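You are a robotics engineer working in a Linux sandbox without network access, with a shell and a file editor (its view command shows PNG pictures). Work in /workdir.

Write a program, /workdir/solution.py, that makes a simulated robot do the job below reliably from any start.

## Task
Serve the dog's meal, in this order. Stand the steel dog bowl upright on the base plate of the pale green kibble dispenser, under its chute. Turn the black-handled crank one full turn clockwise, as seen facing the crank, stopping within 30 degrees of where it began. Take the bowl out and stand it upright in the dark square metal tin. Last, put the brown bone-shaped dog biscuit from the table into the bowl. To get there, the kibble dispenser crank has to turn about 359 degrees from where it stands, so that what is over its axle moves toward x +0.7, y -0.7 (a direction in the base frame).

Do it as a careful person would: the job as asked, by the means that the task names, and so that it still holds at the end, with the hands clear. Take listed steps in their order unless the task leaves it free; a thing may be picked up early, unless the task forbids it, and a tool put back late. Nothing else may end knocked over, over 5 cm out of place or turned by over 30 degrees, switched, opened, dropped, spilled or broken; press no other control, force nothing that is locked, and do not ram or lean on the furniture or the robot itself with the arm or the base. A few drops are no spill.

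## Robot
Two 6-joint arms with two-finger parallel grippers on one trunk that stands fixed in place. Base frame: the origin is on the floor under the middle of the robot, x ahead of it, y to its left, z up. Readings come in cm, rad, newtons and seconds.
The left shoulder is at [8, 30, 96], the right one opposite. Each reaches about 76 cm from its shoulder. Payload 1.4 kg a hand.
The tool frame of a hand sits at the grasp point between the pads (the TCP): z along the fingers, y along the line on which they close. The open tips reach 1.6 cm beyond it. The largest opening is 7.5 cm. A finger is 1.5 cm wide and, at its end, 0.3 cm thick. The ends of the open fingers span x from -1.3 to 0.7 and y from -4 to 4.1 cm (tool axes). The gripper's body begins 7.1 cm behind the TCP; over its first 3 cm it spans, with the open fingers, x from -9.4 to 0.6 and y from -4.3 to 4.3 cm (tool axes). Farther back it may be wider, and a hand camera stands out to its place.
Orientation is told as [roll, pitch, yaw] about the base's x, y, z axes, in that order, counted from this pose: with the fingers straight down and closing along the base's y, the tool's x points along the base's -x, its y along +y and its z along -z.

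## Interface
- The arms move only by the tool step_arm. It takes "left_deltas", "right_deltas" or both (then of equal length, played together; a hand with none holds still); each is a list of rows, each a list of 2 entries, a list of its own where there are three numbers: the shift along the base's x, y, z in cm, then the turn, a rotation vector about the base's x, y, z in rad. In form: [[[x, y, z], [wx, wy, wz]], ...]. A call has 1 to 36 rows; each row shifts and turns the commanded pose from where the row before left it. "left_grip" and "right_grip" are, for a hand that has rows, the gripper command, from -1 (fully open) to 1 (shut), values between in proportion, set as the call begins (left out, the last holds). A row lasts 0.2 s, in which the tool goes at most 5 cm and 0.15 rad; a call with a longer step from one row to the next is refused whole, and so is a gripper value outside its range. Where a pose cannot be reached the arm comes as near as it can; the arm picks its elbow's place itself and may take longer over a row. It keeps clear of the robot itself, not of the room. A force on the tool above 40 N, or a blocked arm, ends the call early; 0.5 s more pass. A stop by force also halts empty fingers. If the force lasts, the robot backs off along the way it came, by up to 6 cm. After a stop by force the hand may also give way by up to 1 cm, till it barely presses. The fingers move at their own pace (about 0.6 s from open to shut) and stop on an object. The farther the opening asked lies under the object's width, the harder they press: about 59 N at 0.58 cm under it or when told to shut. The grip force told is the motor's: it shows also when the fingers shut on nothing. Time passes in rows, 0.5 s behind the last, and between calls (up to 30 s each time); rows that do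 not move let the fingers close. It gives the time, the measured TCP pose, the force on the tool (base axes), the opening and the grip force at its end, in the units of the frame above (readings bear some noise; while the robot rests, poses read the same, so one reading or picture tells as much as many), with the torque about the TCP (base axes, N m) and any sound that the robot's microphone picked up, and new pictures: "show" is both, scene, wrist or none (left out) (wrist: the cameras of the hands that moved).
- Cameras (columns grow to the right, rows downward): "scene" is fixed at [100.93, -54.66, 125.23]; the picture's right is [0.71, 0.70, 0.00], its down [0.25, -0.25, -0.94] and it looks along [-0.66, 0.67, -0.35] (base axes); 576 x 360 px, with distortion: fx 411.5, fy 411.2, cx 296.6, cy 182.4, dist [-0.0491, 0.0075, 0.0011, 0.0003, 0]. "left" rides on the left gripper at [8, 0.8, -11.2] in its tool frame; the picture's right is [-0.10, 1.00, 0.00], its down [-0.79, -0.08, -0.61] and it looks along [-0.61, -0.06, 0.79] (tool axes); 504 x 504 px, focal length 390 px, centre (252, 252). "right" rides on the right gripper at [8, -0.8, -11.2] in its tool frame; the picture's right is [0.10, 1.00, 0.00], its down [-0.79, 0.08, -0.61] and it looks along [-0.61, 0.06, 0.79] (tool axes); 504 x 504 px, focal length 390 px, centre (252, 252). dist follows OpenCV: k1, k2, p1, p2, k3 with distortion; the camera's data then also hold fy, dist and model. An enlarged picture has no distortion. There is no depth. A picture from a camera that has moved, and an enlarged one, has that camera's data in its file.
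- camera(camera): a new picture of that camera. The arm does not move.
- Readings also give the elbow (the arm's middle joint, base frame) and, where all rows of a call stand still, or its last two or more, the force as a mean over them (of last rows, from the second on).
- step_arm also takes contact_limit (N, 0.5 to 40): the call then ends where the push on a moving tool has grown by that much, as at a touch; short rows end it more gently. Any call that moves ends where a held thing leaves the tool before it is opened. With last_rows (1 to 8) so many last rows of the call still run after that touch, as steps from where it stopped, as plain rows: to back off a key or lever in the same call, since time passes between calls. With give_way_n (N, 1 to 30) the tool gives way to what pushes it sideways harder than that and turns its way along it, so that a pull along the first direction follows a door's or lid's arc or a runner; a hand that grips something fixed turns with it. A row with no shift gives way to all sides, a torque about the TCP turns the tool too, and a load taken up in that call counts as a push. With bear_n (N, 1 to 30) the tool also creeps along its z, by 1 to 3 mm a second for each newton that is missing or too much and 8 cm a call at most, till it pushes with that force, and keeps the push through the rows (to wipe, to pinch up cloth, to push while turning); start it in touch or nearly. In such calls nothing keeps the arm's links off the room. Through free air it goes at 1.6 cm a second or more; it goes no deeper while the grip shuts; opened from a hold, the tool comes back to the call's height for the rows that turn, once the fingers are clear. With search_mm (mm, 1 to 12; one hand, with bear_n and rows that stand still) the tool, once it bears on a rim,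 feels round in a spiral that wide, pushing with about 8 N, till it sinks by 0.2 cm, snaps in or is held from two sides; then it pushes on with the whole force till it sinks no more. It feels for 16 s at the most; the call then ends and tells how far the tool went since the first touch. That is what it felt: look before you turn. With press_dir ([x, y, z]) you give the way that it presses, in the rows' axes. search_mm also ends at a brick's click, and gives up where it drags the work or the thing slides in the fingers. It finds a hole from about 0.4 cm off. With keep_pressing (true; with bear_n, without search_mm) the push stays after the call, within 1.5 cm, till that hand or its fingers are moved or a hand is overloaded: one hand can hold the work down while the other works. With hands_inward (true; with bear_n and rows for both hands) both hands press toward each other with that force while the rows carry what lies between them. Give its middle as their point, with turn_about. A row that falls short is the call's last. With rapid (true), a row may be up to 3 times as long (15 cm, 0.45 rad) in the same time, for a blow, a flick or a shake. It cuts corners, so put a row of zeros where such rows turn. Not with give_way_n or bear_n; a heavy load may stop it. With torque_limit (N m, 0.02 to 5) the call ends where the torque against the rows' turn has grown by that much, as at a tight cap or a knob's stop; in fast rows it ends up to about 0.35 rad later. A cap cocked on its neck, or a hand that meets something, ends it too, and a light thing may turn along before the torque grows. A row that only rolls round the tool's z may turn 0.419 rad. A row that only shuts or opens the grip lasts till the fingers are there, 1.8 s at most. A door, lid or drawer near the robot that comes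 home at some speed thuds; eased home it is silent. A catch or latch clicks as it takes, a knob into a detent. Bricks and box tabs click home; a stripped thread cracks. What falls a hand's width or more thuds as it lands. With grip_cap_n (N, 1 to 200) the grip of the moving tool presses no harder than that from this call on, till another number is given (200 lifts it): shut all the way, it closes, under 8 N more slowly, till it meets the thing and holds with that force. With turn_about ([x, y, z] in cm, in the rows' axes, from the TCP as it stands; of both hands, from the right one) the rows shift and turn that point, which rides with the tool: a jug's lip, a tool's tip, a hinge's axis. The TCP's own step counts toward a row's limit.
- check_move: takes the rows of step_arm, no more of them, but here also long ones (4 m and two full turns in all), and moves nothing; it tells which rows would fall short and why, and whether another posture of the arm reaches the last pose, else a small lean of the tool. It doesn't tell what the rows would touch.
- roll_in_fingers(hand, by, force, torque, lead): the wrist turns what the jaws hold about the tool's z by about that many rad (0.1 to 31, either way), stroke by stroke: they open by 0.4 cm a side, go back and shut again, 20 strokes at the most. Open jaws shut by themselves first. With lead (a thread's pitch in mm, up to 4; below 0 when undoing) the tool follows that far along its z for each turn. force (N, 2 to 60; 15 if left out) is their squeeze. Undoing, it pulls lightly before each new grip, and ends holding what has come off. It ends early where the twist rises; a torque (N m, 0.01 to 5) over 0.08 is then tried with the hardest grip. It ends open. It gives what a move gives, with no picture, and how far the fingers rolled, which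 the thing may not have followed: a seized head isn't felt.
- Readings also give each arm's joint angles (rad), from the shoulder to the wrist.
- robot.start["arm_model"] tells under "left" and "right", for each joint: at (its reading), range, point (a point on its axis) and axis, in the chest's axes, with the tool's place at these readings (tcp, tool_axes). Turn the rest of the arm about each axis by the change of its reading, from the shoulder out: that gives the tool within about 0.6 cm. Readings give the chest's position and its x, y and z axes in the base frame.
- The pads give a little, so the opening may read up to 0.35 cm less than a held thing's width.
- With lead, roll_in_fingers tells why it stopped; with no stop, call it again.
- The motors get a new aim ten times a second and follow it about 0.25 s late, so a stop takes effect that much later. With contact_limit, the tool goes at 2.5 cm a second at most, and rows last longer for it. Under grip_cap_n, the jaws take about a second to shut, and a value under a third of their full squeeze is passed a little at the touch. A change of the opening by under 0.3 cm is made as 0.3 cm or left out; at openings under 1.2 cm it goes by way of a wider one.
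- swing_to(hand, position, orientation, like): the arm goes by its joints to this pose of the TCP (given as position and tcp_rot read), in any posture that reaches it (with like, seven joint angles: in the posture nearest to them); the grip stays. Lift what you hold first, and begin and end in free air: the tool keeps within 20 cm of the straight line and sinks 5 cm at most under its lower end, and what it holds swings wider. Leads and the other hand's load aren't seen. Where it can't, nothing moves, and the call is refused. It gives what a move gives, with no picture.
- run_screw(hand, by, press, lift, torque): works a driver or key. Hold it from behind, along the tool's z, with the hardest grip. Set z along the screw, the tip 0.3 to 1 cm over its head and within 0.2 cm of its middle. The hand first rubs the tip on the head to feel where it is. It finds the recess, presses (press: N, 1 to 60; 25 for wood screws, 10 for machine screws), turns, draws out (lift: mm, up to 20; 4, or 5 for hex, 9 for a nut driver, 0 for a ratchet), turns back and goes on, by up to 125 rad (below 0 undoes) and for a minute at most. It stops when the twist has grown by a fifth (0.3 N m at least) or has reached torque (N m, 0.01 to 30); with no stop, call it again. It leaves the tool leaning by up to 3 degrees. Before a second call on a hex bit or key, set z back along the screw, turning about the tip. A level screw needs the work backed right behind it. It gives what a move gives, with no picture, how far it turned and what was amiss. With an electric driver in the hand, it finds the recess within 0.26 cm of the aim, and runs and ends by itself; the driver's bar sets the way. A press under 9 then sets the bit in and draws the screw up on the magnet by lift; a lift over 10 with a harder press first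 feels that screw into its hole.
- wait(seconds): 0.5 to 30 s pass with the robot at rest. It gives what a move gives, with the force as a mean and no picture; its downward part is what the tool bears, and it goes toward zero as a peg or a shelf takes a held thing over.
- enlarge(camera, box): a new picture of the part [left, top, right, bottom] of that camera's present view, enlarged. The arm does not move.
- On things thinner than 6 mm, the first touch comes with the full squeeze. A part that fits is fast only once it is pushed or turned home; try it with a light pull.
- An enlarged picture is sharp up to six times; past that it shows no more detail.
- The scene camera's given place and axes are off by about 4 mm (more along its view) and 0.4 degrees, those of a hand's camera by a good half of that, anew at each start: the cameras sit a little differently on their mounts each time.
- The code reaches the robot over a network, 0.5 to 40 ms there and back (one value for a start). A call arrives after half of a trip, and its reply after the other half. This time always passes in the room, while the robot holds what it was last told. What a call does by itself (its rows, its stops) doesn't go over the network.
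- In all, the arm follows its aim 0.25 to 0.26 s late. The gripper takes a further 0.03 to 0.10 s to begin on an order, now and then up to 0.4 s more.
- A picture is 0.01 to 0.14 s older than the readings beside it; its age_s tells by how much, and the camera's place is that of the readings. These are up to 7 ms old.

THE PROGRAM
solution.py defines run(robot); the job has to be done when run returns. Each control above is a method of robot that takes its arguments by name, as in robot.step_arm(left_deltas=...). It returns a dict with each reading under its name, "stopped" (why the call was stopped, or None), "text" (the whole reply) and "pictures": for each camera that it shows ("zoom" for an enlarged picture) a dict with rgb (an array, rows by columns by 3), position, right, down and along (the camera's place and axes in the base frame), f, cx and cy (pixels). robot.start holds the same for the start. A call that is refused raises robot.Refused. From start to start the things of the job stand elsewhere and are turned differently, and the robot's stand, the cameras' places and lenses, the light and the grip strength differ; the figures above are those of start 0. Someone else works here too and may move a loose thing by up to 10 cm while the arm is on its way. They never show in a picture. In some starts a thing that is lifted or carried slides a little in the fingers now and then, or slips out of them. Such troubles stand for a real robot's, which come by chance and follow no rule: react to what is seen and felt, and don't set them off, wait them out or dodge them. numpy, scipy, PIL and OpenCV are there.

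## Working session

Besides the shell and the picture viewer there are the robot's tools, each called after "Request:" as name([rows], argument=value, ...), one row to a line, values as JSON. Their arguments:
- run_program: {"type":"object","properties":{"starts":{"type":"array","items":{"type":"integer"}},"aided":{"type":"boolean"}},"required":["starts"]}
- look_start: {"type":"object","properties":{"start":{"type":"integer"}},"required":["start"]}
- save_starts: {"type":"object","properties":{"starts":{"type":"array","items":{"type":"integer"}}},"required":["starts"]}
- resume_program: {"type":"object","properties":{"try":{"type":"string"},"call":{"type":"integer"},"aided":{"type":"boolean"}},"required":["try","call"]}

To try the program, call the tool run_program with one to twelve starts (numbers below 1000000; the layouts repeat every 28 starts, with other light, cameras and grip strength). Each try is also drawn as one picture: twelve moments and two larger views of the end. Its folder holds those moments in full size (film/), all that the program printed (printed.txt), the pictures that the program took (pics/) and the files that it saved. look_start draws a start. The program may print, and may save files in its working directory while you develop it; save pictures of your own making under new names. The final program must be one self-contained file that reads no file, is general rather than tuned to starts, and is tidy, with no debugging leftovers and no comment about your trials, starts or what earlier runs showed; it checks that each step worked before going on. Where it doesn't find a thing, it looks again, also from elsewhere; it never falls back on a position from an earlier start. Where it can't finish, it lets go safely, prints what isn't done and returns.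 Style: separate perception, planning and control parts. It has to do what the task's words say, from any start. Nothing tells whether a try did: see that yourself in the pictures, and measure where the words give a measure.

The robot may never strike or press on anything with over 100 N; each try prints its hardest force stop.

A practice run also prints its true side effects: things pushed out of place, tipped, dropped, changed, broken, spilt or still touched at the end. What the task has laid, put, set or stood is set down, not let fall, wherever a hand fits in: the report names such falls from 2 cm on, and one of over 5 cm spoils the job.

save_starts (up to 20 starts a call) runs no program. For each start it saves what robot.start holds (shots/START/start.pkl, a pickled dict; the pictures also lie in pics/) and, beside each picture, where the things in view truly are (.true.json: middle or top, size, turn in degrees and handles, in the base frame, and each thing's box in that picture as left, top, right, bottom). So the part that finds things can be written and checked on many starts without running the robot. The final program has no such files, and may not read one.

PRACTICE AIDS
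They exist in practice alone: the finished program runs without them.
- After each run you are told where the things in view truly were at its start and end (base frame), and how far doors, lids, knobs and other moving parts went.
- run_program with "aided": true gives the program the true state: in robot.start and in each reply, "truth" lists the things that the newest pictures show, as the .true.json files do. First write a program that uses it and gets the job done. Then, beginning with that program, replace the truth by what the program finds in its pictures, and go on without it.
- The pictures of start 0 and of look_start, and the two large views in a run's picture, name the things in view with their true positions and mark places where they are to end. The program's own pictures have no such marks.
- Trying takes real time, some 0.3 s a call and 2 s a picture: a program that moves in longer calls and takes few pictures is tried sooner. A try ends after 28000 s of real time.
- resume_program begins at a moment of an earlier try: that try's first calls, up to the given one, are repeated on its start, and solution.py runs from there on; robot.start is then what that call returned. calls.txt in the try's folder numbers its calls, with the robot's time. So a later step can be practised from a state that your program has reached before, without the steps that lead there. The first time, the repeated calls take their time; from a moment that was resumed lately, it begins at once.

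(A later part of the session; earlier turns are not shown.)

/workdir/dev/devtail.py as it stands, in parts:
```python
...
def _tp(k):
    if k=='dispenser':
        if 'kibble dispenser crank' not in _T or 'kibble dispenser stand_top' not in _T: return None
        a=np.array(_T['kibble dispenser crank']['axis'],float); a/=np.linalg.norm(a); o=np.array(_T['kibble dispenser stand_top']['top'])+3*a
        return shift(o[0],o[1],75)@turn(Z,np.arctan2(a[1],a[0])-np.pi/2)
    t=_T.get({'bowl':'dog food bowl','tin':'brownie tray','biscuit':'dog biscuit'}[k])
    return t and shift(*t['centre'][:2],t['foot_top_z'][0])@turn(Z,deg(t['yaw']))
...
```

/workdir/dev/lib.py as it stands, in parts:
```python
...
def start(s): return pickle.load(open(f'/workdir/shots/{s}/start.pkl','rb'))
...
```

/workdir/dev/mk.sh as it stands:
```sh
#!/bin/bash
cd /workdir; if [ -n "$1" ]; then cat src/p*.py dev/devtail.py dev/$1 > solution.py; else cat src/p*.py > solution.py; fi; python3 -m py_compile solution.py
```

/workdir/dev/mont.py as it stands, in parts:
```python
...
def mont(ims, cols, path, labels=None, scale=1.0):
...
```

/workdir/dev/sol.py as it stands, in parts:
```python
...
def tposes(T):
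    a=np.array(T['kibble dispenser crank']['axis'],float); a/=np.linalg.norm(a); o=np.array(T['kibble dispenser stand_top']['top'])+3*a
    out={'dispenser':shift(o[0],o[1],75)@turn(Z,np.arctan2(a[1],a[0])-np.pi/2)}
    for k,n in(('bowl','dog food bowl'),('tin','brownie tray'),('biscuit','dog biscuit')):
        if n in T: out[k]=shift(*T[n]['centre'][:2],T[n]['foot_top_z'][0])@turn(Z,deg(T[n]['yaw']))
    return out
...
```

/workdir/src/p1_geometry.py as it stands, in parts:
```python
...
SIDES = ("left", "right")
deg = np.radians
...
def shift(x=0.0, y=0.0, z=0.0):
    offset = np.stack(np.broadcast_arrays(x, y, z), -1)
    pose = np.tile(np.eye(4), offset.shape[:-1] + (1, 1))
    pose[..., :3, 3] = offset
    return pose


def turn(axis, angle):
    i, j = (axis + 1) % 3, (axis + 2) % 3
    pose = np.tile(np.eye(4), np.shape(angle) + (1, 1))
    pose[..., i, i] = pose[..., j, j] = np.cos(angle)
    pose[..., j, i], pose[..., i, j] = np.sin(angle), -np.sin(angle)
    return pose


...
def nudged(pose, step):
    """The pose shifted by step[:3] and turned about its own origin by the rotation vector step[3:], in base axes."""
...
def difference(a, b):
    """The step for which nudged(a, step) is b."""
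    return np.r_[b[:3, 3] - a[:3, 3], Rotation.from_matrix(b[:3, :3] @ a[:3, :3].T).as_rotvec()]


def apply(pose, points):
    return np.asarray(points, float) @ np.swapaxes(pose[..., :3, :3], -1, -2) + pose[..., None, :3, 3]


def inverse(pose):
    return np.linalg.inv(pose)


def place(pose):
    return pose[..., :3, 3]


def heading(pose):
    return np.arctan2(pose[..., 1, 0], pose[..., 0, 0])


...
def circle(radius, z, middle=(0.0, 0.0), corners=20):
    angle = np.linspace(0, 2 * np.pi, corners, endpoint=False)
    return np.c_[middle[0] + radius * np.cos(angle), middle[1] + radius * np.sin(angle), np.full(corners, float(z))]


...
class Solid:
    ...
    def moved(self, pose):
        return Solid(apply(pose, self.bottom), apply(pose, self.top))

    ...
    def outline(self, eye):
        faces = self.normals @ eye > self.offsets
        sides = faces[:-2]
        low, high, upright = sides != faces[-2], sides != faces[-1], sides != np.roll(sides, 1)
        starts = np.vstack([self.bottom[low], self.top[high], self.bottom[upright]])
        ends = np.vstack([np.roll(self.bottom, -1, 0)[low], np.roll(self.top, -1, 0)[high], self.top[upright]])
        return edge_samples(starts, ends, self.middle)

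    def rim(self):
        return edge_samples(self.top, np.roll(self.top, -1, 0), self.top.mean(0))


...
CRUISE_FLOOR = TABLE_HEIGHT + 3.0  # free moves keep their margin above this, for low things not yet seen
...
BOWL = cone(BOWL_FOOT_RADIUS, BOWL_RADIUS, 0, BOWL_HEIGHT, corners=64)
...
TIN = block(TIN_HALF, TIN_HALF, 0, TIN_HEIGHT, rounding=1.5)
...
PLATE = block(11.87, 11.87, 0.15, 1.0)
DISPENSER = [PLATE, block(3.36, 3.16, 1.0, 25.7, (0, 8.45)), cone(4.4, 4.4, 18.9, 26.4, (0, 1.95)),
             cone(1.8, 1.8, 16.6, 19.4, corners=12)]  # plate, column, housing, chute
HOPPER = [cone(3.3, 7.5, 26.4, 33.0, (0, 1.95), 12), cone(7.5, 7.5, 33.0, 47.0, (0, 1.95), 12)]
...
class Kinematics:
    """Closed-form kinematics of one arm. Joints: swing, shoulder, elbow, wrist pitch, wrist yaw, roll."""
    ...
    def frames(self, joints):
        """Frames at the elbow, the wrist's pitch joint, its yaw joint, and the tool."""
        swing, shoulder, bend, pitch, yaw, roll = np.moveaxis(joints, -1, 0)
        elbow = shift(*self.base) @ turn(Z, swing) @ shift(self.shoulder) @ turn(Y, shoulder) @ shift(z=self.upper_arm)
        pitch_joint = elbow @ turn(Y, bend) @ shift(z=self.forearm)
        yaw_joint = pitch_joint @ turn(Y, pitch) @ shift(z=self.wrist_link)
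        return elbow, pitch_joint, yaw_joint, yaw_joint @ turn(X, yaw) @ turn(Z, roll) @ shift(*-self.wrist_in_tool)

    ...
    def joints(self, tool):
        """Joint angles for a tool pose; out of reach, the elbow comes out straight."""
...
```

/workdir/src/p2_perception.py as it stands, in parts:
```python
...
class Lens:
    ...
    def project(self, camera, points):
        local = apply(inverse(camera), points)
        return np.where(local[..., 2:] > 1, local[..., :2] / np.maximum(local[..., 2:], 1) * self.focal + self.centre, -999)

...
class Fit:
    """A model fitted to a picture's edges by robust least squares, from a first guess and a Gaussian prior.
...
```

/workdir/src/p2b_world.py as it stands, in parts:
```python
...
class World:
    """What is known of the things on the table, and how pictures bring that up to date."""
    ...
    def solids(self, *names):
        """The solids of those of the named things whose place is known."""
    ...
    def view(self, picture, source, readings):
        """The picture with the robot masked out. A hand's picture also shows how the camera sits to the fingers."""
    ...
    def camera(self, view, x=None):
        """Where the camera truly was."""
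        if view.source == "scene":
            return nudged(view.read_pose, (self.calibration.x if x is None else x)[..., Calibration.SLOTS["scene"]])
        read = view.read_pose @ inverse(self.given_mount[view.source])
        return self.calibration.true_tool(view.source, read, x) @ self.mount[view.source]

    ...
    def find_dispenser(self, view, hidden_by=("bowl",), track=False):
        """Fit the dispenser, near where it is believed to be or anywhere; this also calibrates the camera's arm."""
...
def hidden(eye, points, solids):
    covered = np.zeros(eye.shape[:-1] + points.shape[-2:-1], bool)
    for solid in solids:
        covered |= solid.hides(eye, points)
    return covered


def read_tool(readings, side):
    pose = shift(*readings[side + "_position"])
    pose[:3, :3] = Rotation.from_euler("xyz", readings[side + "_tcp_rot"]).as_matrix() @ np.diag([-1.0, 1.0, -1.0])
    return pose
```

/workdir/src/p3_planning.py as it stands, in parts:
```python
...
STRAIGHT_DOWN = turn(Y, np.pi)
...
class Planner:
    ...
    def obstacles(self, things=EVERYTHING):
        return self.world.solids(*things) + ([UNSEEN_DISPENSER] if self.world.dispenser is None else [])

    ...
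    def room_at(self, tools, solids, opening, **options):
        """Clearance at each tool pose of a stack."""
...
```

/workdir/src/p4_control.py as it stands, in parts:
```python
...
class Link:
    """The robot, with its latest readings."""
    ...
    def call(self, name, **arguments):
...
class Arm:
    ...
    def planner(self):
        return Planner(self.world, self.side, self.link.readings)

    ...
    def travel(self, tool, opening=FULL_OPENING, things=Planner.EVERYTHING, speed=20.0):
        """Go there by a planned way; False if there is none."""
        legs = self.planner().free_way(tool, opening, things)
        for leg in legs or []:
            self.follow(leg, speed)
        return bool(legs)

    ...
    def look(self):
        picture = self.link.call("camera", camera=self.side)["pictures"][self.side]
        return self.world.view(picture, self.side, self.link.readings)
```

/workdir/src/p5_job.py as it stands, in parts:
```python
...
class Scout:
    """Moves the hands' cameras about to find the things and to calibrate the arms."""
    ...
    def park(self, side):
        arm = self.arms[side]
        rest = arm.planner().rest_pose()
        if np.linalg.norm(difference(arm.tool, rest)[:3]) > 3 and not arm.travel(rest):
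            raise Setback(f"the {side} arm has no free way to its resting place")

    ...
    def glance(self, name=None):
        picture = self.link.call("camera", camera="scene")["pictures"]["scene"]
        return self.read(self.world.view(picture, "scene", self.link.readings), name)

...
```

```bash
cd /workdir/dev; cat > lg.py <<'EOF'
# usage: lg.py RUN n1,n2.. [scale cols] : logged views with the believed models drawn in
import sys,pickle,cv2; from sol import *; from mont import mont
def load(run):
    import glob; d=glob.glob(f'/workdir/runs/{run}*')[0]; return pickle.load(open(d+'/log.pkl','rb'))
def restore(st,l):
    w=World(st); w.__dict__.update(pickle.loads(l['state'])); w.calibration.x,w.calibration.covariance,w.calibration.last_seen_from=l['cal'][0].copy(),l['cal'][1].copy(),dict(l['cal'][2])
    return w,w.view(l['picture'],l['source'],l['readings'])
def draw(w,v,extra=()):
    im=v.rgb.copy(); c=w.camera(v)
    for s in w.solids('dispenser','tin','bowl','biscuit')+list(extra):
        for p in v.project(c,s.rim()[:,0]): cv2.circle(im,(int(p[0]),int(p[1])),1,(255,0,0),-1)
    return im
if __name__=='__main__':
    L,st=load(sys.argv[1])
    if len(sys.argv)==2: print([(l['n'],l['source'][0]) for l in L]); sys.exit()
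    sel=[int(x) for x in sys.argv[2].split(',')]; ims=[];names=[]
    for l in L:
        if l['n'] in sel:
            w,v=restore(st,l); ims.append(draw(w,v)[:400,:576 if l['source']=='scene' else 504]); names.append(f"{l['n']} {l['source']}")
    mont(ims,int(sys.argv[4]) if len(sys.argv)>4 else 3,'/workdir/dev/a.png',names,float(sys.argv[3]) if len(sys.argv)>3 else 0.8)
EOF
python3 lg.py 011 | cut -c1-300; python3 - <<'EOF'
import sys; sys.path.insert(0,'/workdir/dev')
from lg import *
L,st=load('011')
for l in L[:9]:
    b=l['truth'].get('dog food bowl'); print(l['n'],b['centre'],b.get('tilt'),b['foot_top_z'],l['truth']['kibble dispenser stand_top']['top'],l['readings']['left_position'],l['readings']['left_width'],np.degrees(l['cal'][0][:6]),l['cal'][0][24:27])
EOF
```

```text
[(1, 's'), (4, 'l'), (6, 'l'), (8, 'l'), (15, 'l'), (27, 'l'), (31, 'l'), (43, 'l'), (45, 'l'), (46, 's'), (48, 'l'), (50, 'l'), (52, 'l'), (54, 'l'), (56, 'l'), (58, 'l'), (61, 'r'), (63, 'r'), (65, 'r'), (67, 'r'), (69, 'r'), (71, 'r'), (73, 's'), (75, 'l'), (77, 'l'), (79, 'l'), (81, 'l'), (84, '
1 [38.1, 10.0, 77.8] 0 [75.0, 80.6] [61.5, 2.1, 76.2] [39.84, 30.1, 88.51] 7.5 [0. 0. 0. 0. 0. 0.] [0. 0. 0.]
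4 [38.1, 10.0, 77.8] 0 [75.0, 80.6] [61.5, 2.1, 76.2] [38.69, 12.19, 103.56] 7.5 [0. 0. 0. 0. 0. 0.] [ 0.   -0.   -0.11]
6 [38.1, 10.0, 77.8] 0 [75.0, 80.6] [61.5, 2.1, 76.2] [36.18, 6.59, 106.37] 7.5 [1.59 1.95 0.53 1.94 0.69 0.14] [-0.43 -0.22 -0.11]
8 [38.1, 10.0, 77.8] 0 [75.0, 80.6] [61.5, 2.1, 76.2] [34.15, 9.47, 90.81] 7.5 [ 0.32  2.2   0.05  3.71 -0.13 -1.74] [-0.65 -0.13 -0.11]
15 [38.1, 10.0, 77.8] 0 [75.0, 80.6] [61.5, 2.1, 76.2] [31.47, 11.24, 85.52] 3.6 [ 0.35  1.9  -0.01  4.12 -0.1  -1.78] [-0.68 -0.11 -0.12]
27 [37.1, 9.0, 80.9] 4 [77.4, 84.4] [61.5, 2.1, 76.2] [31.24, 11.18, 83.51] 0.77 [ 0.35  1.9  -0.01  4.12 -0.1  -1.78] [-0.68 -0.11 -0.12]
31 [61.1, -0.3, 79.0] 4 [75.5, 82.5] [79.0, -0.3, 76.2] [55.71, 2.86, 83.57] 0.34 [ 0.35  1.9  -0.01  4.12 -0.1  -1.78] [-0.68 -0.11 -0.12]
43 [62.6, 2.2, 78.5] 7 [74.4, 82.6] [79.0, -0.3, 76.2] [49.75, 3.33, 93.96] 7.47 [ 0.35  1.9  -0.01  4.12 -0.1  -1.78] [-0.68 -0.11 -0.12]
45 [62.6, 2.2, 78.5] 7 [74.4, 82.6] [79.0, -0.3, 76.2] [52.85, 8.6, 94.4] 7.47 [ 0.35  1.9  -0.01  4.12 -0.1  -1.78] [-0.68 -0.11 -0.12]
```

```bash
cd /workdir/dev; python3 lg.py 011 4,6,8,15,27,31 0.85 3
```

```text
(no output)
```

View /workdir/dev/a.png

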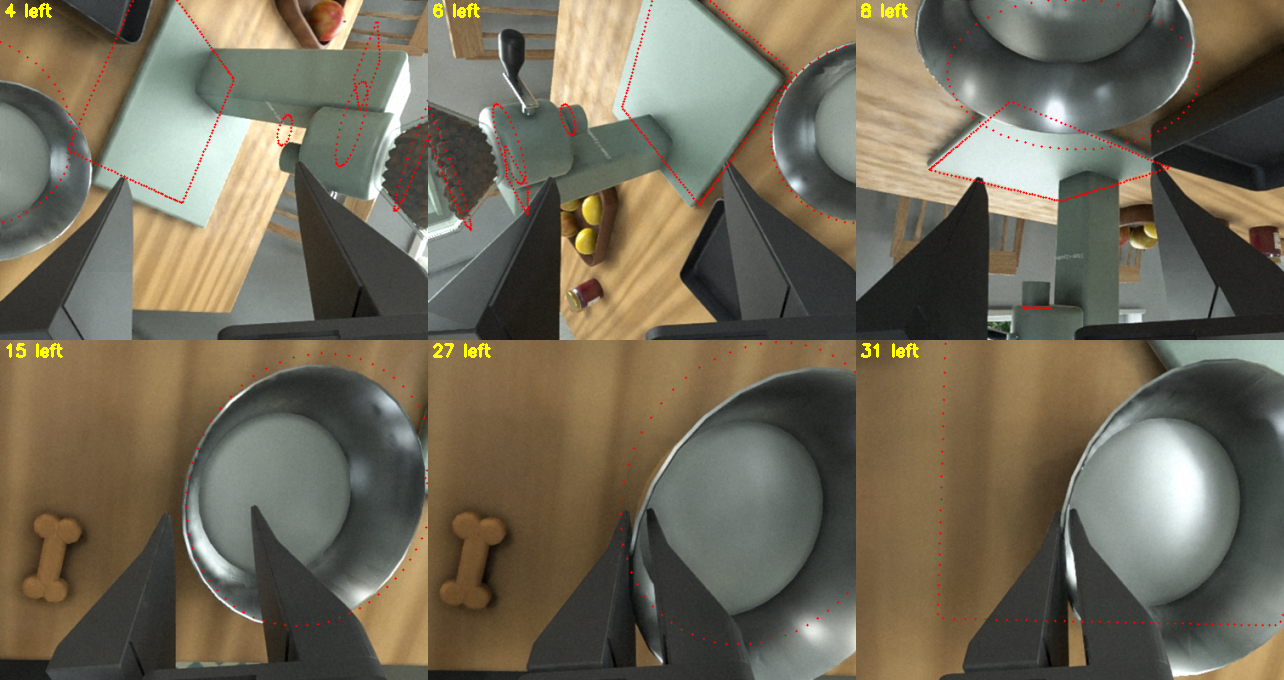

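```bash
cd /workdir/dev; cat > tc.py <<'EOF'
# true camera poses from truth-placed models
from lg import *
def truecam(w,v,T,names=('dispenser','bowl','tin'),c0=None):
    TP=tposes(T); c0=w.camera(v) if c0 is None else c0
    sol={'dispenser':[s.moved(TP['dispenser']) for s in DISPENSER+HOPPER]}
    if 'bowl' in TP and T['dog food bowl'].get('tilt',0)==0: sol['bowl']=[BOWL.moved(TP['bowl'])]
    if 'tin' in TP: sol['tin']=[TIN.moved(TP['tin'])]
    alls=sum(sol.values(),[])
    def contour(cam,_):
        eye=place(cam); parts=[]
        for k in names:
            for s in (sol[k][:4] if k in sol else []):
                p=s.outline(eye) if k=='dispenser' else s.rim()
                parts.append(p[~hidden(eye,p[:,0],[o for o in alls if o is not s and not (k=='bowl' and o is sol.get('tin',[0])[0])])])
        return np.concatenate(parts)
    best=None; rng=np.random.default_rng(0)
    for i in range(14):
        g=np.r_[rng.normal(size=3)*1.2,rng.normal(size=3)*0.03]*(i>0)
        f=Fit(v,lambda x:(nudged(c0,x),np.eye(4)),contour,g,np.zeros(6),np.diag([3,3,3,.08,.08,.08])**2,(40,28,18,10,6,4,3,3))
        if best is None or f.matched>best.matched: best=f
    return best
if __name__=='__main__':
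    L,st=load(sys.argv[1]); sel=[int(x) for x in sys.argv[2].split(',')]; ims=[]
    T0={}
    for l in L[::-1]: T0.update(l['truth'])
    for l in L:
        if l['n'] in sel:
            w,v=restore(st,l); T={**T0,**l['truth']}
            f=truecam(w,v,T); d=difference(v.read_pose,f.camera); e=difference(f.camera,w.camera(v))
            side=l['source']; s=''
            if side!='scene':
                k=w.kinematics[side]; dq=k.joints(f.camera@inverse(w.mount[side]))-k.joints(v.read_pose@inverse(w.given_mount[side])); s=f' dq {np.degrees(dq)} mount {place(w.mount[side])-place(w.given_mount[side])}'
            print(l['n'],f.matched,f.seen,'true-read',d[:3],np.degrees(d[3:]),'belief-true',e[:3],np.degrees(e[3:]),'sd',np.sqrt(np.diag(f.covariance))[:3],s)
            w.find_dispenser(v); ims.append(draw(w,v,[PLATE.moved(w.dispenser)])[:400,:504])
    mont(ims,3,'/workdir/dev/a.png',None,0.85)
EOF
python3 tc.py 011 4,6,8,15; cat mont.py
```

```text
4 240 307 true-read [ 1.67  1.   -0.84] [3.07 3.64 0.76] belief-true [-1.45 -1.06  0.78] [-3.07 -3.64 -0.76] sd [0.09 0.09 0.13]  dq [ 3.6   2.25 -0.03  1.05  2.25  2.35] mount [-0.07  0.08  0.21]
6 231 332 true-read [ 1.77  0.54 -1.89] [2.64 5.74 0.4 ] belief-true [-0.82 -0.15 -0.07] [-0.33 -1.92  0.52] sd [0.08 0.11 0.14]  dq [ 3.22  4.13 -1.58  3.58  2.84  0.9 ] mount [-0.09  0.08  0.25]
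8 220 322 true-read [ 0.78  1.41 -0.44] [3.1  4.75 1.22] belief-true [-1.5  -0.74 -0.52] [-0.14 -0.17  0.47] sd [0.06 0.06 0.07]  dq [ 3.47  3.22 -2.01  3.94  1.94  1.43] mount [-0.07  0.09  0.21]
15 53 56 true-read [ 1.63  1.39 -0.17] [4.32 3.09 1.93] belief-true [-2.03 -0.64 -0.55] [ 0.   -0.06  0.05] sd [0.37 0.2  0.15]  dq [ 4.3   1.9  -1.65  4.03  0.25  2.57] mount [-0.07  0.09  0.21]
import pickle, sys, numpy as np, cv2
from PIL import Image
def mont(ims, cols, path, labels=None, scale=1.0):
    ims=[cv2.resize(i,None,fx=scale,fy=scale,interpolation=cv2.INTER_AREA if scale<1 else cv2.INTER_CUBIC) if scale!=1 else i.copy() for i in ims]
    h=max(i.shape[0] for i in ims); w=max(i.shape[1] for i in ims)
    rows=(len(ims)+cols-1)//cols
    M=np.zeros((rows*h,cols*w,3),np.uint8)
    for k,i in enumerate(ims):
        i=np.ascontiguousarray(i)
        if labels: cv2.putText(i,str(labels[k]),(4,16),cv2.FONT_HERSHEY_SIMPLEX,0.55,(255,255,0),2)
        M[k//cols*h:k//cols*h+i.shape[0],k%cols*w:k%cols*w+i.shape[1]]=i
    Image.fromarray(M).save(path)
if __name__=='__main__':
    for j in range(3):
        ss=list(range(j*9+1,j*9+10))
        mont([pickle.load(open(f'shots/{s}/start.pkl','rb'))['pictures']['scene']['rgb'] for s in ss],3,f'dev/m{j}.png',ss)
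```

```bash
cd /workdir/dev; cat > tc2.py <<'EOF'
from tc import *
L,st=load(sys.argv[1]); sel=[int(x) for x in sys.argv[2].split(',')]; ims=[]; T0={}
for l in L[::-1]: T0.update(l['truth'])
for l in L:
    if l['n'] in sel:
        w,v=restore(st,l); T={**T0,**l['truth']}; f=truecam(w,v,T); TP=tposes(T); im=v.rgb.copy(); eye=place(f.camera)
        for p in np.concatenate([s.moved(TP['dispenser']).outline(eye) for s in DISPENSER]+[BOWL.moved(TP['bowl']).rim(),TIN.moved(TP['tin']).rim()])[:,0]:
            q=v.project(f.camera,[p])[0]; cv2.circle(im,(int(round(q[0])),int(round(q[1]))),0,(255,0,0),-1)
        ims.append(im[:380]); print(l['n'],np.degrees(w.kinematics[l['source']].joints(v.read_pose@inverse(w.given_mount[l['source']]))))
mont(ims,2,'/workdir/dev/a.png',None,1.3)
EOF
python3 tc2.py 011 4,6,8,15
```

```text
4 [-49.68  -3.85 100.92  43.37 -39.18  51.86]
6 [ -35.14  -23.02  116.49   29.83   -8.52 -105.06]
8 [-42.09  -6.05 121.48  24.46 -20.74 -34.23]
15 [-56.    13.05 113.93  43.46 -23.95  65.11]
```

View /workdir/dev/a.png

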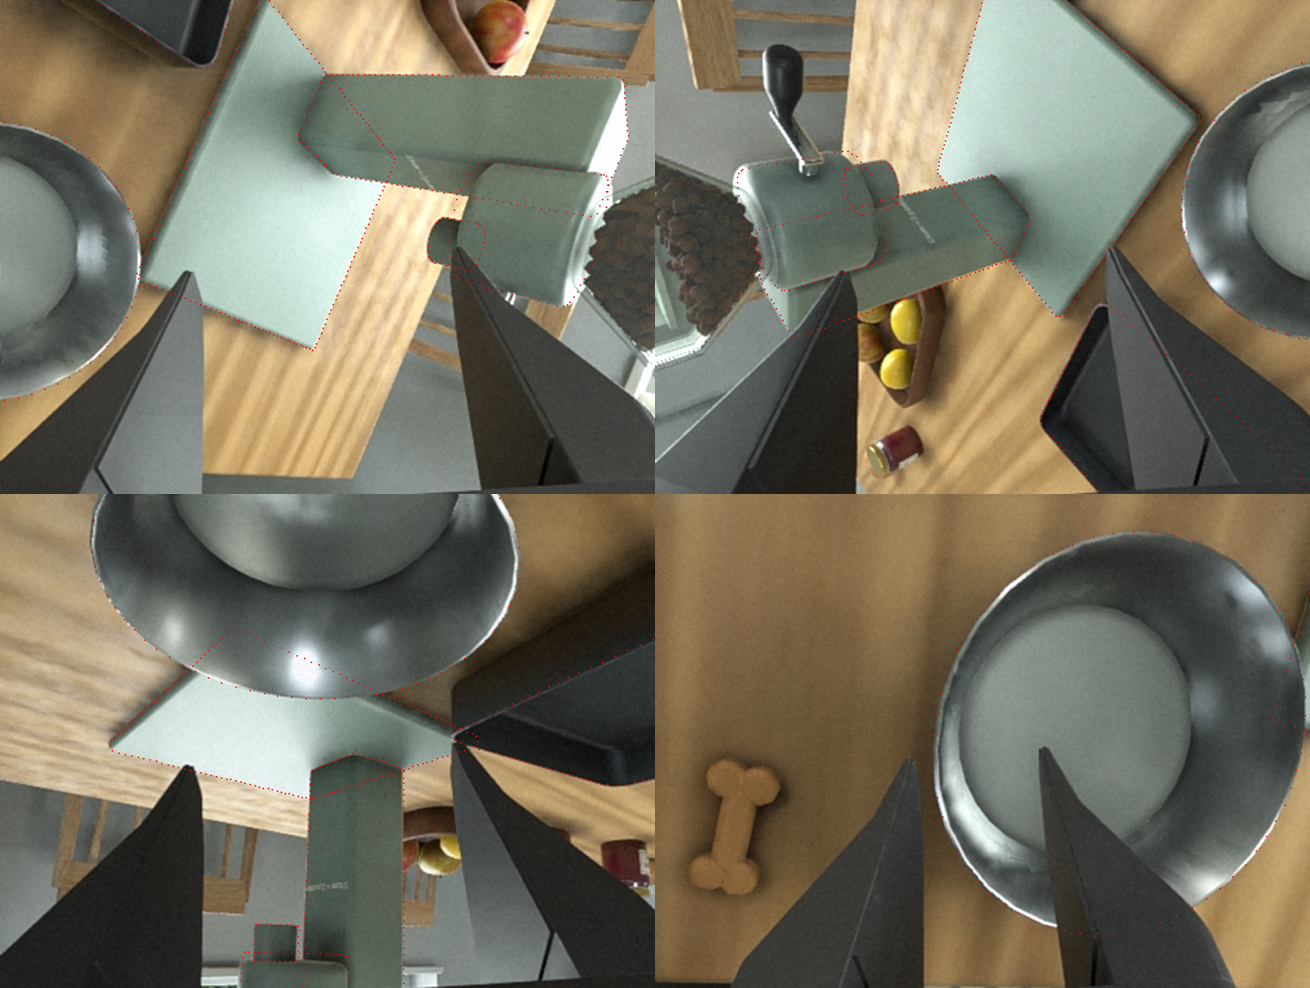

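```bash
cd /workdir/dev; cat > ex6.py <<'EOF'
def _run(robot):
    link=Link(robot); w=World(robot.start); sc=Scout(link,w); sc.glance()
    D=_tp('dispenser'); w.calibration.x[30:33]=*place(D)[:2],heading(D); w.dispenser_found=True
    for k in ('bowl','tin'):
        if _tp(k) is not None: setattr(w,k,_tp(k))
    rng=np.random.default_rng(1)
    for side in SIDES:
        sc.park(SIDES[1-SIDES.index(side)]); a=sc.arms[side]; n=0
        while n<14:
            bearing=np.arctan2(*(place(D)[:2]-w.kinematics[side].base[:2])[::-1])+rng.uniform(-1,1)
            aim=place(D)+np.r_[rng.normal(size=2)*4-(5,0),6]
            cam=shift(*aim)@turn(Z,bearing)@turn(Y,-deg(rng.uniform(25,88)))@STRAIGHT_DOWN@turn(Z,deg(rng.uniform(-100,100))+np.pi/2)@shift(z=-rng.uniform(24,46))@turn(X,-deg(17))
            tool=cam@inverse(w.mount[side]); p=a.planner()
            if p.room_at(tool[None],p.obstacles(),7.5,floor=CRUISE_FLOOR)[0]<5 or not a.travel(tool): continue
            n+=1
            if n<4:
                v0=a.look(); r0=read_tool(link.readings,side); _LOG.pop()
            link.call('wait',seconds=0.8); v=a.look()
            if n<4:
                d=difference(r0,read_tool(link.readings,side)); s=cv2.phaseCorrelate(v0.brightness[:180],v.brightness[:180])[0]
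                print(side,'after wait: reading moved',d[:3],np.degrees(d[3:]),'picture moved px',np.round(s,1))
EOF
./mk.sh ex6.py
```

```text
(no output)
```

Request:
run_program(starts=[0,5,16,21,35], aided=true)

```text
start 0: the program ran to its end; ended at 145 s after 99 calls; force stops 0; side effects: none; picture: runs/012_start0/film.png
truly, at the start (base frame, cm): dog food bowl middle [38.1, 10.0, 77.8], turned -130.0 degrees; kibble dispenser stand top [61.5, 2.1, 76.2], turned -45.0 degrees; kibble dispenser crank middle [61.9, -2.3, 98.1], turned to 1.2 degrees (shut 0.0, open 360.0); brownie tray top [52.5, 30.8, 75.4], turned -126.0 degrees; dog biscuit middle [23.5, 16.3, 75.5], turned -144.0 degrees; brownie tray middle [52.5, 30.8, 77.0], turned -126.0 degrees; kibble dispenser middle [63.6, 4.2, 98.5], turned -45.0 degrees
truly, at the end (base frame, cm): dog food bowl middle [38.1, 10.0, 77.8], turned -130.0 degrees; kibble dispenser stand top [61.5, 2.1, 76.2], turned -45.0 degrees; kibble dispenser crank middle [61.9, -2.3, 98.1], turned to 1.2 degrees (shut 0.0, open 360.0); brownie tray top [52.5, 30.8, 75.4], turned -126.0 degrees; dog biscuit middle [23.5, 16.3, 75.5], turned -144.0 degrees; kibble dispenser middle [63.6, 4.2, 98.5], turned -45.0 degrees; brownie tray middle [52.5, 30.8, 77.0], turned -126.0 degrees
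truly, parts that move: kibble dispenser crank turns from 0 (shut) to 360 (open) degrees: 1.2 at the start, 1.2 to 1.2 on the way, 1.2 at the end
  [1] scene find_dispenser [63.9  4.5 75. ] -45 err [0.3 0.3 0. ] -0
  [1] scene find_bowl [38.7 10.1 75. ] 0 err [ 0.6  0.1 -0. ] -0
  [1] scene find_tin -
  [1] scene find_biscuit -
left after wait: reading moved [ 0.01  0.   -0.01] [ 0.02 -0.05 -0.06] picture moved px [0. 0.]
left after wait: reading moved [-0.01  0.   -0.01] [0.08 0.08 0.  ] picture moved px [0.1 0. ]
left after wait: reading moved [ 0.   -0.01  0.01] [ 0.    0.   -0.11] picture moved px [ 0.  -0.3]
right after wait: reading moved [-0.02  0.01 -0.03] [-0.05  0.09  0.05] picture moved px [-0.8 -0.4]
right after wait: reading moved [0.   0.   0.01] [0. 0. 0.] picture moved px [-0.  -0.1]
right after wait: reading moved [-0.01 -0.01  0.  ] [-0.    0.   -0.06] picture moved px [-0.  0.]
cpu 7

start 5: the program ran to its end; ended at 146 s after 98 calls; force stops 0; side effects: none; picture: runs/012_start5/film.png
truly, at the start (base frame, cm): dog food bowl middle [40.7, 6.9, 77.8], turned 146.0 degrees; kibble dispenser stand top [65.1, -1.4, 76.2], turned -45.0 degrees; kibble dispenser crank middle [65.4, -5.8, 98.1], turned to 1.2 degrees (shut 0.0, open 360.0); brownie tray top [56.0, 24.5, 75.4], turned -38.0 degrees; dog biscuit middle [20.6, 19.3, 75.5], turned 157.0 degrees; brownie tray middle [56.0, 24.5, 77.0], turned -38.0 degrees; kibble dispenser middle [67.2, 0.7, 98.5], turned -45.0 degrees
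truly, at the end (base frame, cm): dog food bowl middle [40.7, 6.9, 77.8], turned 146.0 degrees; kibble dispenser stand top [65.1, -1.4, 76.2], turned -45.0 degrees; kibble dispenser crank middle [65.4, -5.8, 98.1], turned to 1.2 degrees (shut 0.0, open 360.0); brownie tray top [56.0, 24.5, 75.4], turned -38.0 degrees; dog biscuit middle [20.6, 19.3, 75.5], turned 157.0 degrees; brownie tray middle [56.0, 24.5, 77.0], turned -38.0 degrees; kibble dispenser middle [67.2, 0.7, 98.5], turned -45.0 degrees
truly, parts that move: kibble dispenser crank turns from 0 (shut) to 360 (open) degrees: 1.2 at the start, 1.2 to 1.2 on the way, 1.2 at the end
  [1] scene find_dispenser [67.2  0.4 75. ] -45 err [-0.  -0.3  0. ] 0
  [1] scene find_bowl [41.1  6.5 75. ] -0 err [ 0.4 -0.4  0. ] 0
  [1] scene find_tin [56.  24.2 75. ] 52 err [ 0.  -0.3 -0. ] 0
  [1] scene find_biscuit [89.7 14.5 75. ] 132 err [69.1 -4.8  0. ] -25
left after wait: reading moved [0. 0. 0.] [ 0.04 -0.11 -0.  ] picture moved px [0.1 0.1]
left after wait: reading moved [-0.02 -0.01  0.03] [-0.08 -0.08  0.  ] picture moved px [ 0.  -0.6]
left after wait: reading moved [ 0.   -0.01  0.  ] [0. 0. 0.] picture moved px [ 0.1 -0.1]
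right after wait: reading moved [0.05 0.08 0.02] [ 0.1  -0.06 -0.03] picture moved px [-1.3 -0.1]
right after wait: reading moved [ 0.    0.01 -0.01] [-0.11  0.04 -0.  ] picture moved px [0.2 0. ]
right after wait: reading moved [ 0.    0.   -0.01] [0. 0. 0.] picture moved px [-0.1 -0. ]
cpu 7

start 16: the program ran to its end; ended at 150 s after 99 calls; force stops 0; side effects: none; picture: runs/012_start16/film.png
truly, at the start (base frame, cm): dog food bowl middle [33.2, -3.2, 77.8], turned 130.0 degrees; kibble dispenser stand top [50.0, -27.0, 76.2], turned -90.0 degrees; kibble dispenser crank middle [47.2, -30.3, 98.1], turned to 1.2 degrees (shut 0.0, open 360.0); brownie tray top [65.5, -1.2, 75.4], turned -80.0 degrees; dog biscuit middle [35.7, 20.8, 75.5], turned -112.0 degrees; kibble dispenser middle [53.0, -27.0, 98.5], turned -90.0 degrees; brownie tray middle [65.5, -1.2, 77.0], turned -80.0 degrees
truly, at the end (base frame, cm): dog food bowl middle [33.2, -3.2, 77.8], turned 130.0 degrees; kibble dispenser stand top [50.0, -27.0, 76.2], turned -90.0 degrees; kibble dispenser crank middle [47.2, -30.3, 98.1], turned to 1.2 degrees (shut 0.0, open 360.0); brownie tray top [65.5, -1.2, 75.4], turned -80.0 degrees; dog biscuit middle [35.7, 20.8, 75.5], turned -112.0 degrees; kibble dispenser middle [53.0, -27.0, 98.5], turned -90.0 degrees
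truly, parts that move: kibble dispenser crank turns from 0 (shut) to 360 (open) degrees: 1.2 at the start, 1.2 to 1.2 on the way, 1.2 at the end
  [1] scene find_dispenser [ 53.5 -27.   75. ] -90 err [ 0.5 -0.   0. ] -0
  [1] scene find_bowl -
  [1] scene find_tin -
  [1] scene find_biscuit [36.3 19.8 75. ] 66 err [ 0.6 -1.   0. ] -2
left after wait: reading moved [-0.02  0.    0.02] [-0.   -0.   -0.11] picture moved px [ 0.2 -0.2]
left after wait: reading moved [0.01 0.   0.01] [0. 0. 0.] picture moved px [-0.1  0. ]
left after wait: reading moved [-0.01 -0.01  0.02] [-0.05  0.06  0.03] picture moved px [ 0.5 -0.3]
right after wait: reading moved [ 0.    0.   -0.01] [0. 0. 0.] picture moved px [-0.  0.]
right after wait: reading moved [ 0.   -0.01 -0.01] [-0.07  0.11  0.01] picture moved px [ 0.2 -0.2]
right after wait: reading moved [0.01 0.01 0.01] [ 0.07 -0.01 -0.02] picture moved px [-0.1 -0.2]
cpu 7

start 21: the program ran to its end; ended at 137 s after 94 calls; force stops 0; side effects: none; picture: runs/012_start21/film.png
truly, at the start (base frame, cm): dog food bowl middle [41.2, 12.0, 77.8], turned -122.0 degrees; kibble dispenser stand top [68.6, 2.1, 76.2], turned -45.0 degrees; kibble dispenser crank middle [68.9, -2.3, 98.1], turned to 1.2 degrees (shut 0.0, open 360.0); brownie tray top [60.5, 33.8, 75.4], turned -44.0 degrees; dog biscuit middle [23.7, 21.1, 75.5], turned -108.0 degrees; brownie tray middle [60.5, 33.8, 77.0], turned -44.0 degrees; kibble dispenser middle [70.7, 4.2, 98.5], turned -45.0 degrees
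truly, at the end (base frame, cm): dog food bowl middle [41.2, 12.0, 77.8], turned -122.0 degrees; kibble dispenser stand top [68.6, 2.1, 76.2], turned -45.0 degrees; kibble dispenser crank middle [68.9, -2.3, 98.1], turned to 1.2 degrees (shut 0.0, open 360.0); brownie tray top [60.5, 33.8, 75.4], turned -44.0 degrees; dog biscuit middle [23.7, 21.1, 75.5], turned -108.0 degrees; kibble dispenser middle [70.7, 4.2, 98.5], turned -45.0 degrees; brownie tray middle [60.5, 33.8, 77.0], turned -44.0 degrees
truly, parts that move: kibble dispenser crank turns from 0 (shut) to 360 (open) degrees: 1.2 at the start, 1.2 to 1.2 on the way, 1.2 at the end
  [1] scene find_dispenser [70.3  4.7 75. ] -45 err [-0.5  0.5  0. ] -0
  [1] scene find_bowl [40.7 12.6 75. ] -0 err [-0.5  0.6  0. ] 0
  [1] scene find_tin [60.6 34.4 75. ] 46 err [ 0.1  0.6 -0. ] -0
  [1] scene find_biscuit [24.3 22.3 75. ] 72 err [0.6 1.2 0. ] 0
left after wait: reading moved [ 0.   -0.01  0.  ] [0. 0. 0.] picture moved px [-0.  0.]
left after wait: reading moved [-0.02 -0.02 -0.02] [0. 0. 0.] picture moved px [ 0.1 -0. ]
left after wait: reading moved [0.   0.   0.02] [-0.05  0.01 -0.03] picture moved px [ 0.2 -0.1]
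right after wait: reading moved [0.05 0.05 0.03] [ 0.1  -0.04  0.07] picture moved px [-1.3  0.3]
right after wait: reading moved [-0.01  0.   -0.01] [0. 0. 0.] picture moved px [-0.   0.1]
right after wait: reading moved [ 0.01  0.01 -0.01] [ 0.09 -0.02  0.06] picture moved px [-0.  -0.1]
cpu 6

start 35: the program ran to its end; ended at 147 s after 94 calls; force stops 0; side effects: none; picture: runs/012_start35/film.png
truly, at the start (base frame, cm): dog food bowl middle [41.0, -3.7, 77.8], turned -141.0 degrees; kibble dispenser stand top [68.6, -4.9, 76.2], turned -45.0 degrees; kibble dispenser crank middle [68.9, -9.3, 98.1], turned to 1.2 degrees (shut 0.0, open 360.0); brownie tray top [55.9, 19.1, 75.4], turned 135.0 degrees; dog biscuit middle [31.3, 2.3, 75.5], turned 41.0 degrees; brownie tray middle [55.9, 19.1, 77.0], turned 135.0 degrees
truly, at the end (base frame, cm): dog food bowl middle [41.0, -3.7, 77.8], turned -141.0 degrees; kibble dispenser stand top [68.6, -4.9, 76.2], turned -45.0 degrees; kibble dispenser crank middle [68.9, -9.3, 98.1], turned to 1.2 degrees (shut 0.0, open 360.0); brownie tray top [55.9, 19.1, 75.4], turned 135.0 degrees; dog biscuit middle [31.3, 2.3, 75.5], turned 41.0 degrees; kibble dispenser middle [70.7, -2.8, 98.5], turned -45.0 degrees; brownie tray middle [55.9, 19.1, 77.0], turned 135.0 degrees
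truly, parts that move: kibble dispenser crank turns from 0 (shut) to 360 (open) degrees: 1.2 at the start, 1.2 to 1.2 on the way, 1.2 at the end
  [1] scene find_dispenser [72.6 -4.4 75. ] -45 err [ 1.8 -1.6  0. ] 0
  [1] scene find_bowl -
  [1] scene find_tin [57.  18.8 75. ] 44 err [ 1.1 -0.3  0. ] -1
  [1] scene find_biscuit [32.4  2.2 75. ] 42 err [ 1.1 -0.1  0. ] 1
left after wait: reading moved [ 0.   -0.01  0.02] [0. 0. 0.] picture moved px [0.1 0.1]
left after wait: reading moved [-0.06 -0.01 -0.08] [ 0.03  0.13 -0.14] picture moved px [0.  0.8]
left after wait: reading moved [ 0.   -0.01  0.01] [0. 0. 0.] picture moved px [ 0.1 -0. ]
right after wait: reading moved [-0.01  0.01  0.02] [0. 0. 0.] picture moved px [-0.1 -0. ]
right after wait: reading moved [0.   0.   0.01] [-0.   -0.   -0.11] picture moved px [ 0.2 -0. ]
right after wait: reading moved [-0.01  0.   -0.02] [0. 0. 0.] picture moved px [-0.1  0.1]
cpu 6
```

```bash
cd /workdir/dev; cat > tc3.py <<'EOF'
from tc import *
out={}
for s in (0,5,16,21,35):
    L,st=load(f'012_start{s}'); T0={}
    for l in L: T0.update(l['truth'])
    for side in SIDES:
        rows=[]; dq=np.zeros(6); acc=[]
        for l in [l for l in L if l['source']==side]:
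            w,v=restore(st,l); k=w.kinematics[side]; q=k.joints(v.read_pose@inverse(w.given_mount[side]))
            f=truecam(w,v,T0,c0=k.tool(q+dq)@w.mount[side])
            if f.matched>100 and f.matched>0.6*f.seen:
                acc.append(k.joints(f.camera@inverse(w.mount[side]))-q); dq=np.median(acc,0)
                rows.append((q,f.camera,f.covariance,f.matched,l['n']))
        out[s,side]=(rows,w.mount[side],w.given_mount[side]); print(s,side,len(rows),np.degrees(dq),np.degrees(np.std(acc,0)),place(w.mount[side])-place(w.given_mount[side]))
pickle.dump(out,open('cal.pkl','wb'))
EOF
time python3 tc3.py
```

```text
0 left 14 [ 1.63  4.73 -5.16  6.62  0.82 -0.46] [0.95 1.33 3.36 2.44 0.96 0.92] [-0.06  0.1   0.15]
0 right 12 [ 1.7  -2.74  3.66 -4.41  2.    1.26] [0.69 1.12 1.3  1.41 0.8  0.74] [-0.1  -0.04  0.25]
5 left 14 [-1.17 -1.63  1.08 -0.7  -1.86  2.58] [0.48 0.64 1.12 1.13 0.48 0.56] [-0.18 -0.19  0.23]
5 right 10 [-0.67 -0.39  0.92  0.38 -0.98  2.68] [0.33 1.08 1.01 1.19 0.35 0.45] [-0.03  0.04  0.22]
16 left 13 [-0.73 -0.86  0.73 -0.63 -1.07  2.77] [0.32 0.58 1.01 1.05 0.5  0.44] [-0.02 -0.02  0.02]
16 right 10 [ 1.02 -3.16  3.01 -2.36  0.45  2.4 ] [1.74 1.43 0.84 1.66 1.31 1.55] [-0.18  0.08  0.23]
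21 left 14 [ 0.02 -0.3  -0.07  0.88 -0.58  0.36] [0.29 0.36 0.69 0.66 0.33 0.35] [0.15 0.24 0.04]
21 right 13 [-0.93 -0.01 -0.04  1.28 -1.73 -1.88] [0.23 0.56 1.14 1.08 0.45 0.34] [-0.23 -0.06  0.37]
35 left 13 [ 0.73 -0.1  -0.21  0.89  0.95 -0.06] [0.27 0.43 1.01 1.04 0.41 0.36] [-0.17 -0.11  0.34]
35 right 12 [-1.42  1.12 -1.08  2.51 -1.95  0.03] [0.56 0.63 0.97 1.39 0.34 0.88] [0.11 0.03 0.39]
real	3m37.049s
user	3m3.821s
sys	0m0.410s
```

```bash
cd /workdir/dev; cat > tc4.py <<'EOF'
from lg import *; from lib import start
from scipy.optimize import least_squares
out=pickle.load(open('cal.pkl','rb'))
def torques(k,q):
    def U(q):
        e,p,y,t=k.frames(q); sh=k.base[2]
        return 9.81*0.01*(1.3*(place(e)[...,2]+sh)/2+1.0*(place(e)[...,2]+place(p)[...,2])/2+0.45*place(p)[...,2]+0.4*apply(y,[(-3,0,0)])[...,0,2]+0.75*apply(t,[(-4.0,0,-12)])[...,0,2]+0.08*apply(t,[(8,0,-11)])[...,0,2])
    return np.stack([-(U(q+1e-4*np.eye(6)[i])-U(q))/1e-4 for i in range(6)],-1)
def fit(k,rows,mount,terms):
    Q=np.array([r[0] for r in rows]); C=[r[1] for r in rows]; tq=torques(k,Q)
    W=[np.linalg.inv(np.linalg.cholesky(r[2]+np.diag([.05]*3+[deg(.06)]*3)**2)) for r in rows]
    sig=np.concatenate([{'off':[deg(3)]*6,'sign':[deg(1)]*6,'flex':deg([1,.3,.3,1,1,2]),'gear':[.02]*6,'base':[.5]*3+[deg(1)]*3,'mount':[.3]*3+[deg(1.5)]*3,'links':[.5]*6,'sin':[deg(1)]*6,'cos':[deg(1)]*6}[t] for t in terms])
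    def pred(p):
        P=dict(zip(terms,(p*sig).reshape(-1,6))); z=np.zeros(6)
        q=Q+P['off']+P.get('sign',z)*np.tanh(tq/0.05)+P.get('flex',z)*tq+P.get('gear',z)*(Q-Q.mean(0))+P.get('sin',z)*np.sin(Q)+P.get('cos',z)*np.cos(Q)
        B=shift(*k.base)@nudged(np.eye(4),P.get('base',z))@shift(*-k.base)
        return B@k.tool(q)@mount@nudged(np.eye(4),P.get('mount',z))
    def err(p): return np.array([difference(a,b) for a,b in zip(pred(p),C)])
    r=least_squares(lambda p:np.r_[np.concatenate([w@e for w,e in zip(W,err(p))]),p],np.zeros(len(sig)),loss='soft_l1',f_scale=2)
    e=err(r.x); return r.cost,np.sqrt(np.median((e[:,:3]**2).sum(1))),np.degrees(np.sqrt(np.median((e[:,3:]**2).sum(1)))),dict(zip(terms,(r.x*sig).reshape(-1,6))),e
if __name__=='__main__':
  models=[['off'],['off','mount'],['off','base'],['off','sign'],['off','flex'],['off','gear'],['off','sin','cos'],['off','mount','base','sign','flex','gear']]
  print(models)
  for (s,side),(rows,mount,given) in out.items():
    k=Kinematics(start(0),side) if s==0 else Kinematics(load(f'012_start{s}')[1],side)
    R=[fit(k,rows,mount,m) for m in models]
    print(s,side[0],' | '.join(f'{r[0]:4.0f} {r[1]:.2f} {r[2]:.2f}' for r in R),np.degrees(R[0][3]['off']).round(1))
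EOF
time python3 tc4.py
```

```text
[['off'], ['off', 'mount'], ['off', 'base'], ['off', 'sign'], ['off', 'flex'], ['off', 'gear'], ['off', 'sin', 'cos'], ['off', 'mount', 'base', 'sign', 'flex', 'gear']]
0 l  472 0.86 0.83 |  373 0.64 0.75 |   90 0.24 0.38 |  416 0.86 0.94 |  379 0.77 1.00 |  322 0.68 0.93 |  314 0.66 0.96 |   54 0.17 0.26 [ 1.6  4.1 -4.8  7.   0.7 -0.4]
0 r  308 0.78 0.89 |  215 0.72 0.88 |   72 0.28 0.37 |  293 0.81 1.01 |  222 0.64 0.76 |  199 0.61 0.78 |  181 0.53 0.69 |   41 0.22 0.26 [ 0.6 -2.1  2.8 -3.6  1.   0.2]
5 l  177 0.46 0.47 |  129 0.33 0.51 |   72 0.23 0.29 |  172 0.46 0.49 |  145 0.47 0.58 |  120 0.37 0.41 |  108 0.36 0.38 |   36 0.15 0.27 [-0.8 -1.2  1.  -0.9 -1.4  2.7]
5 r   91 0.34 0.41 |   77 0.29 0.42 |   71 0.26 0.40 |   84 0.33 0.40 |   77 0.35 0.38 |   76 0.33 0.35 |   67 0.31 0.33 |   42 0.24 0.30 [-0.7 -0.2  0.5  0.8 -0.9  2.6]
16 l  110 0.42 0.57 |   82 0.31 0.56 |   64 0.23 0.27 |  102 0.43 0.62 |  100 0.41 0.54 |   89 0.34 0.52 |   86 0.34 0.51 |   32 0.17 0.25 [-0.3 -0.6  0.7 -0.7 -0.5  3.2]
16 r  294 0.83 0.76 |  158 0.66 0.47 |   80 0.22 0.45 |  258 0.94 0.78 |  145 0.67 0.76 |  162 0.75 1.03 |  150 0.70 0.95 |   43 0.21 0.24 [-0.  -3.7  3.  -3.1 -1.   0.7]
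21 l   86 0.27 0.38 |   67 0.25 0.37 |   53 0.18 0.28 |   81 0.29 0.39 |   69 0.27 0.33 |   56 0.27 0.29 |   52 0.26 0.27 |   24 0.17 0.19 [ 0.1 -0.3 -0.1  0.9 -0.5  0.4]
21 r  109 0.33 0.54 |   90 0.28 0.35 |   87 0.28 0.41 |  106 0.35 0.48 |   94 0.31 0.45 |   92 0.28 0.48 |   86 0.29 0.45 |   60 0.21 0.30 [-0.9 -0.   0.5  0.6 -1.7 -2. ]
35 l  106 0.22 0.29 |   74 0.25 0.22 |   69 0.22 0.32 |  100 0.24 0.31 |   90 0.23 0.33 |   88 0.24 0.35 |   79 0.22 0.31 |   31 0.21 0.27 [ 0.7 -0.1 -0.2  1.1  1.1 -0.1]
35 r  157 0.34 0.42 |  130 0.39 0.39 |   83 0.21 0.30 |  150 0.34 0.41 |  132 0.34 0.38 |  115 0.37 0.37 |  109 0.38 0.33 |   50 0.18 0.19 [-1.4  1.1 -1.3  2.9 -2.   0.1]
real	0m27.078s
user	0m25.340s
sys	0m0.221s
```

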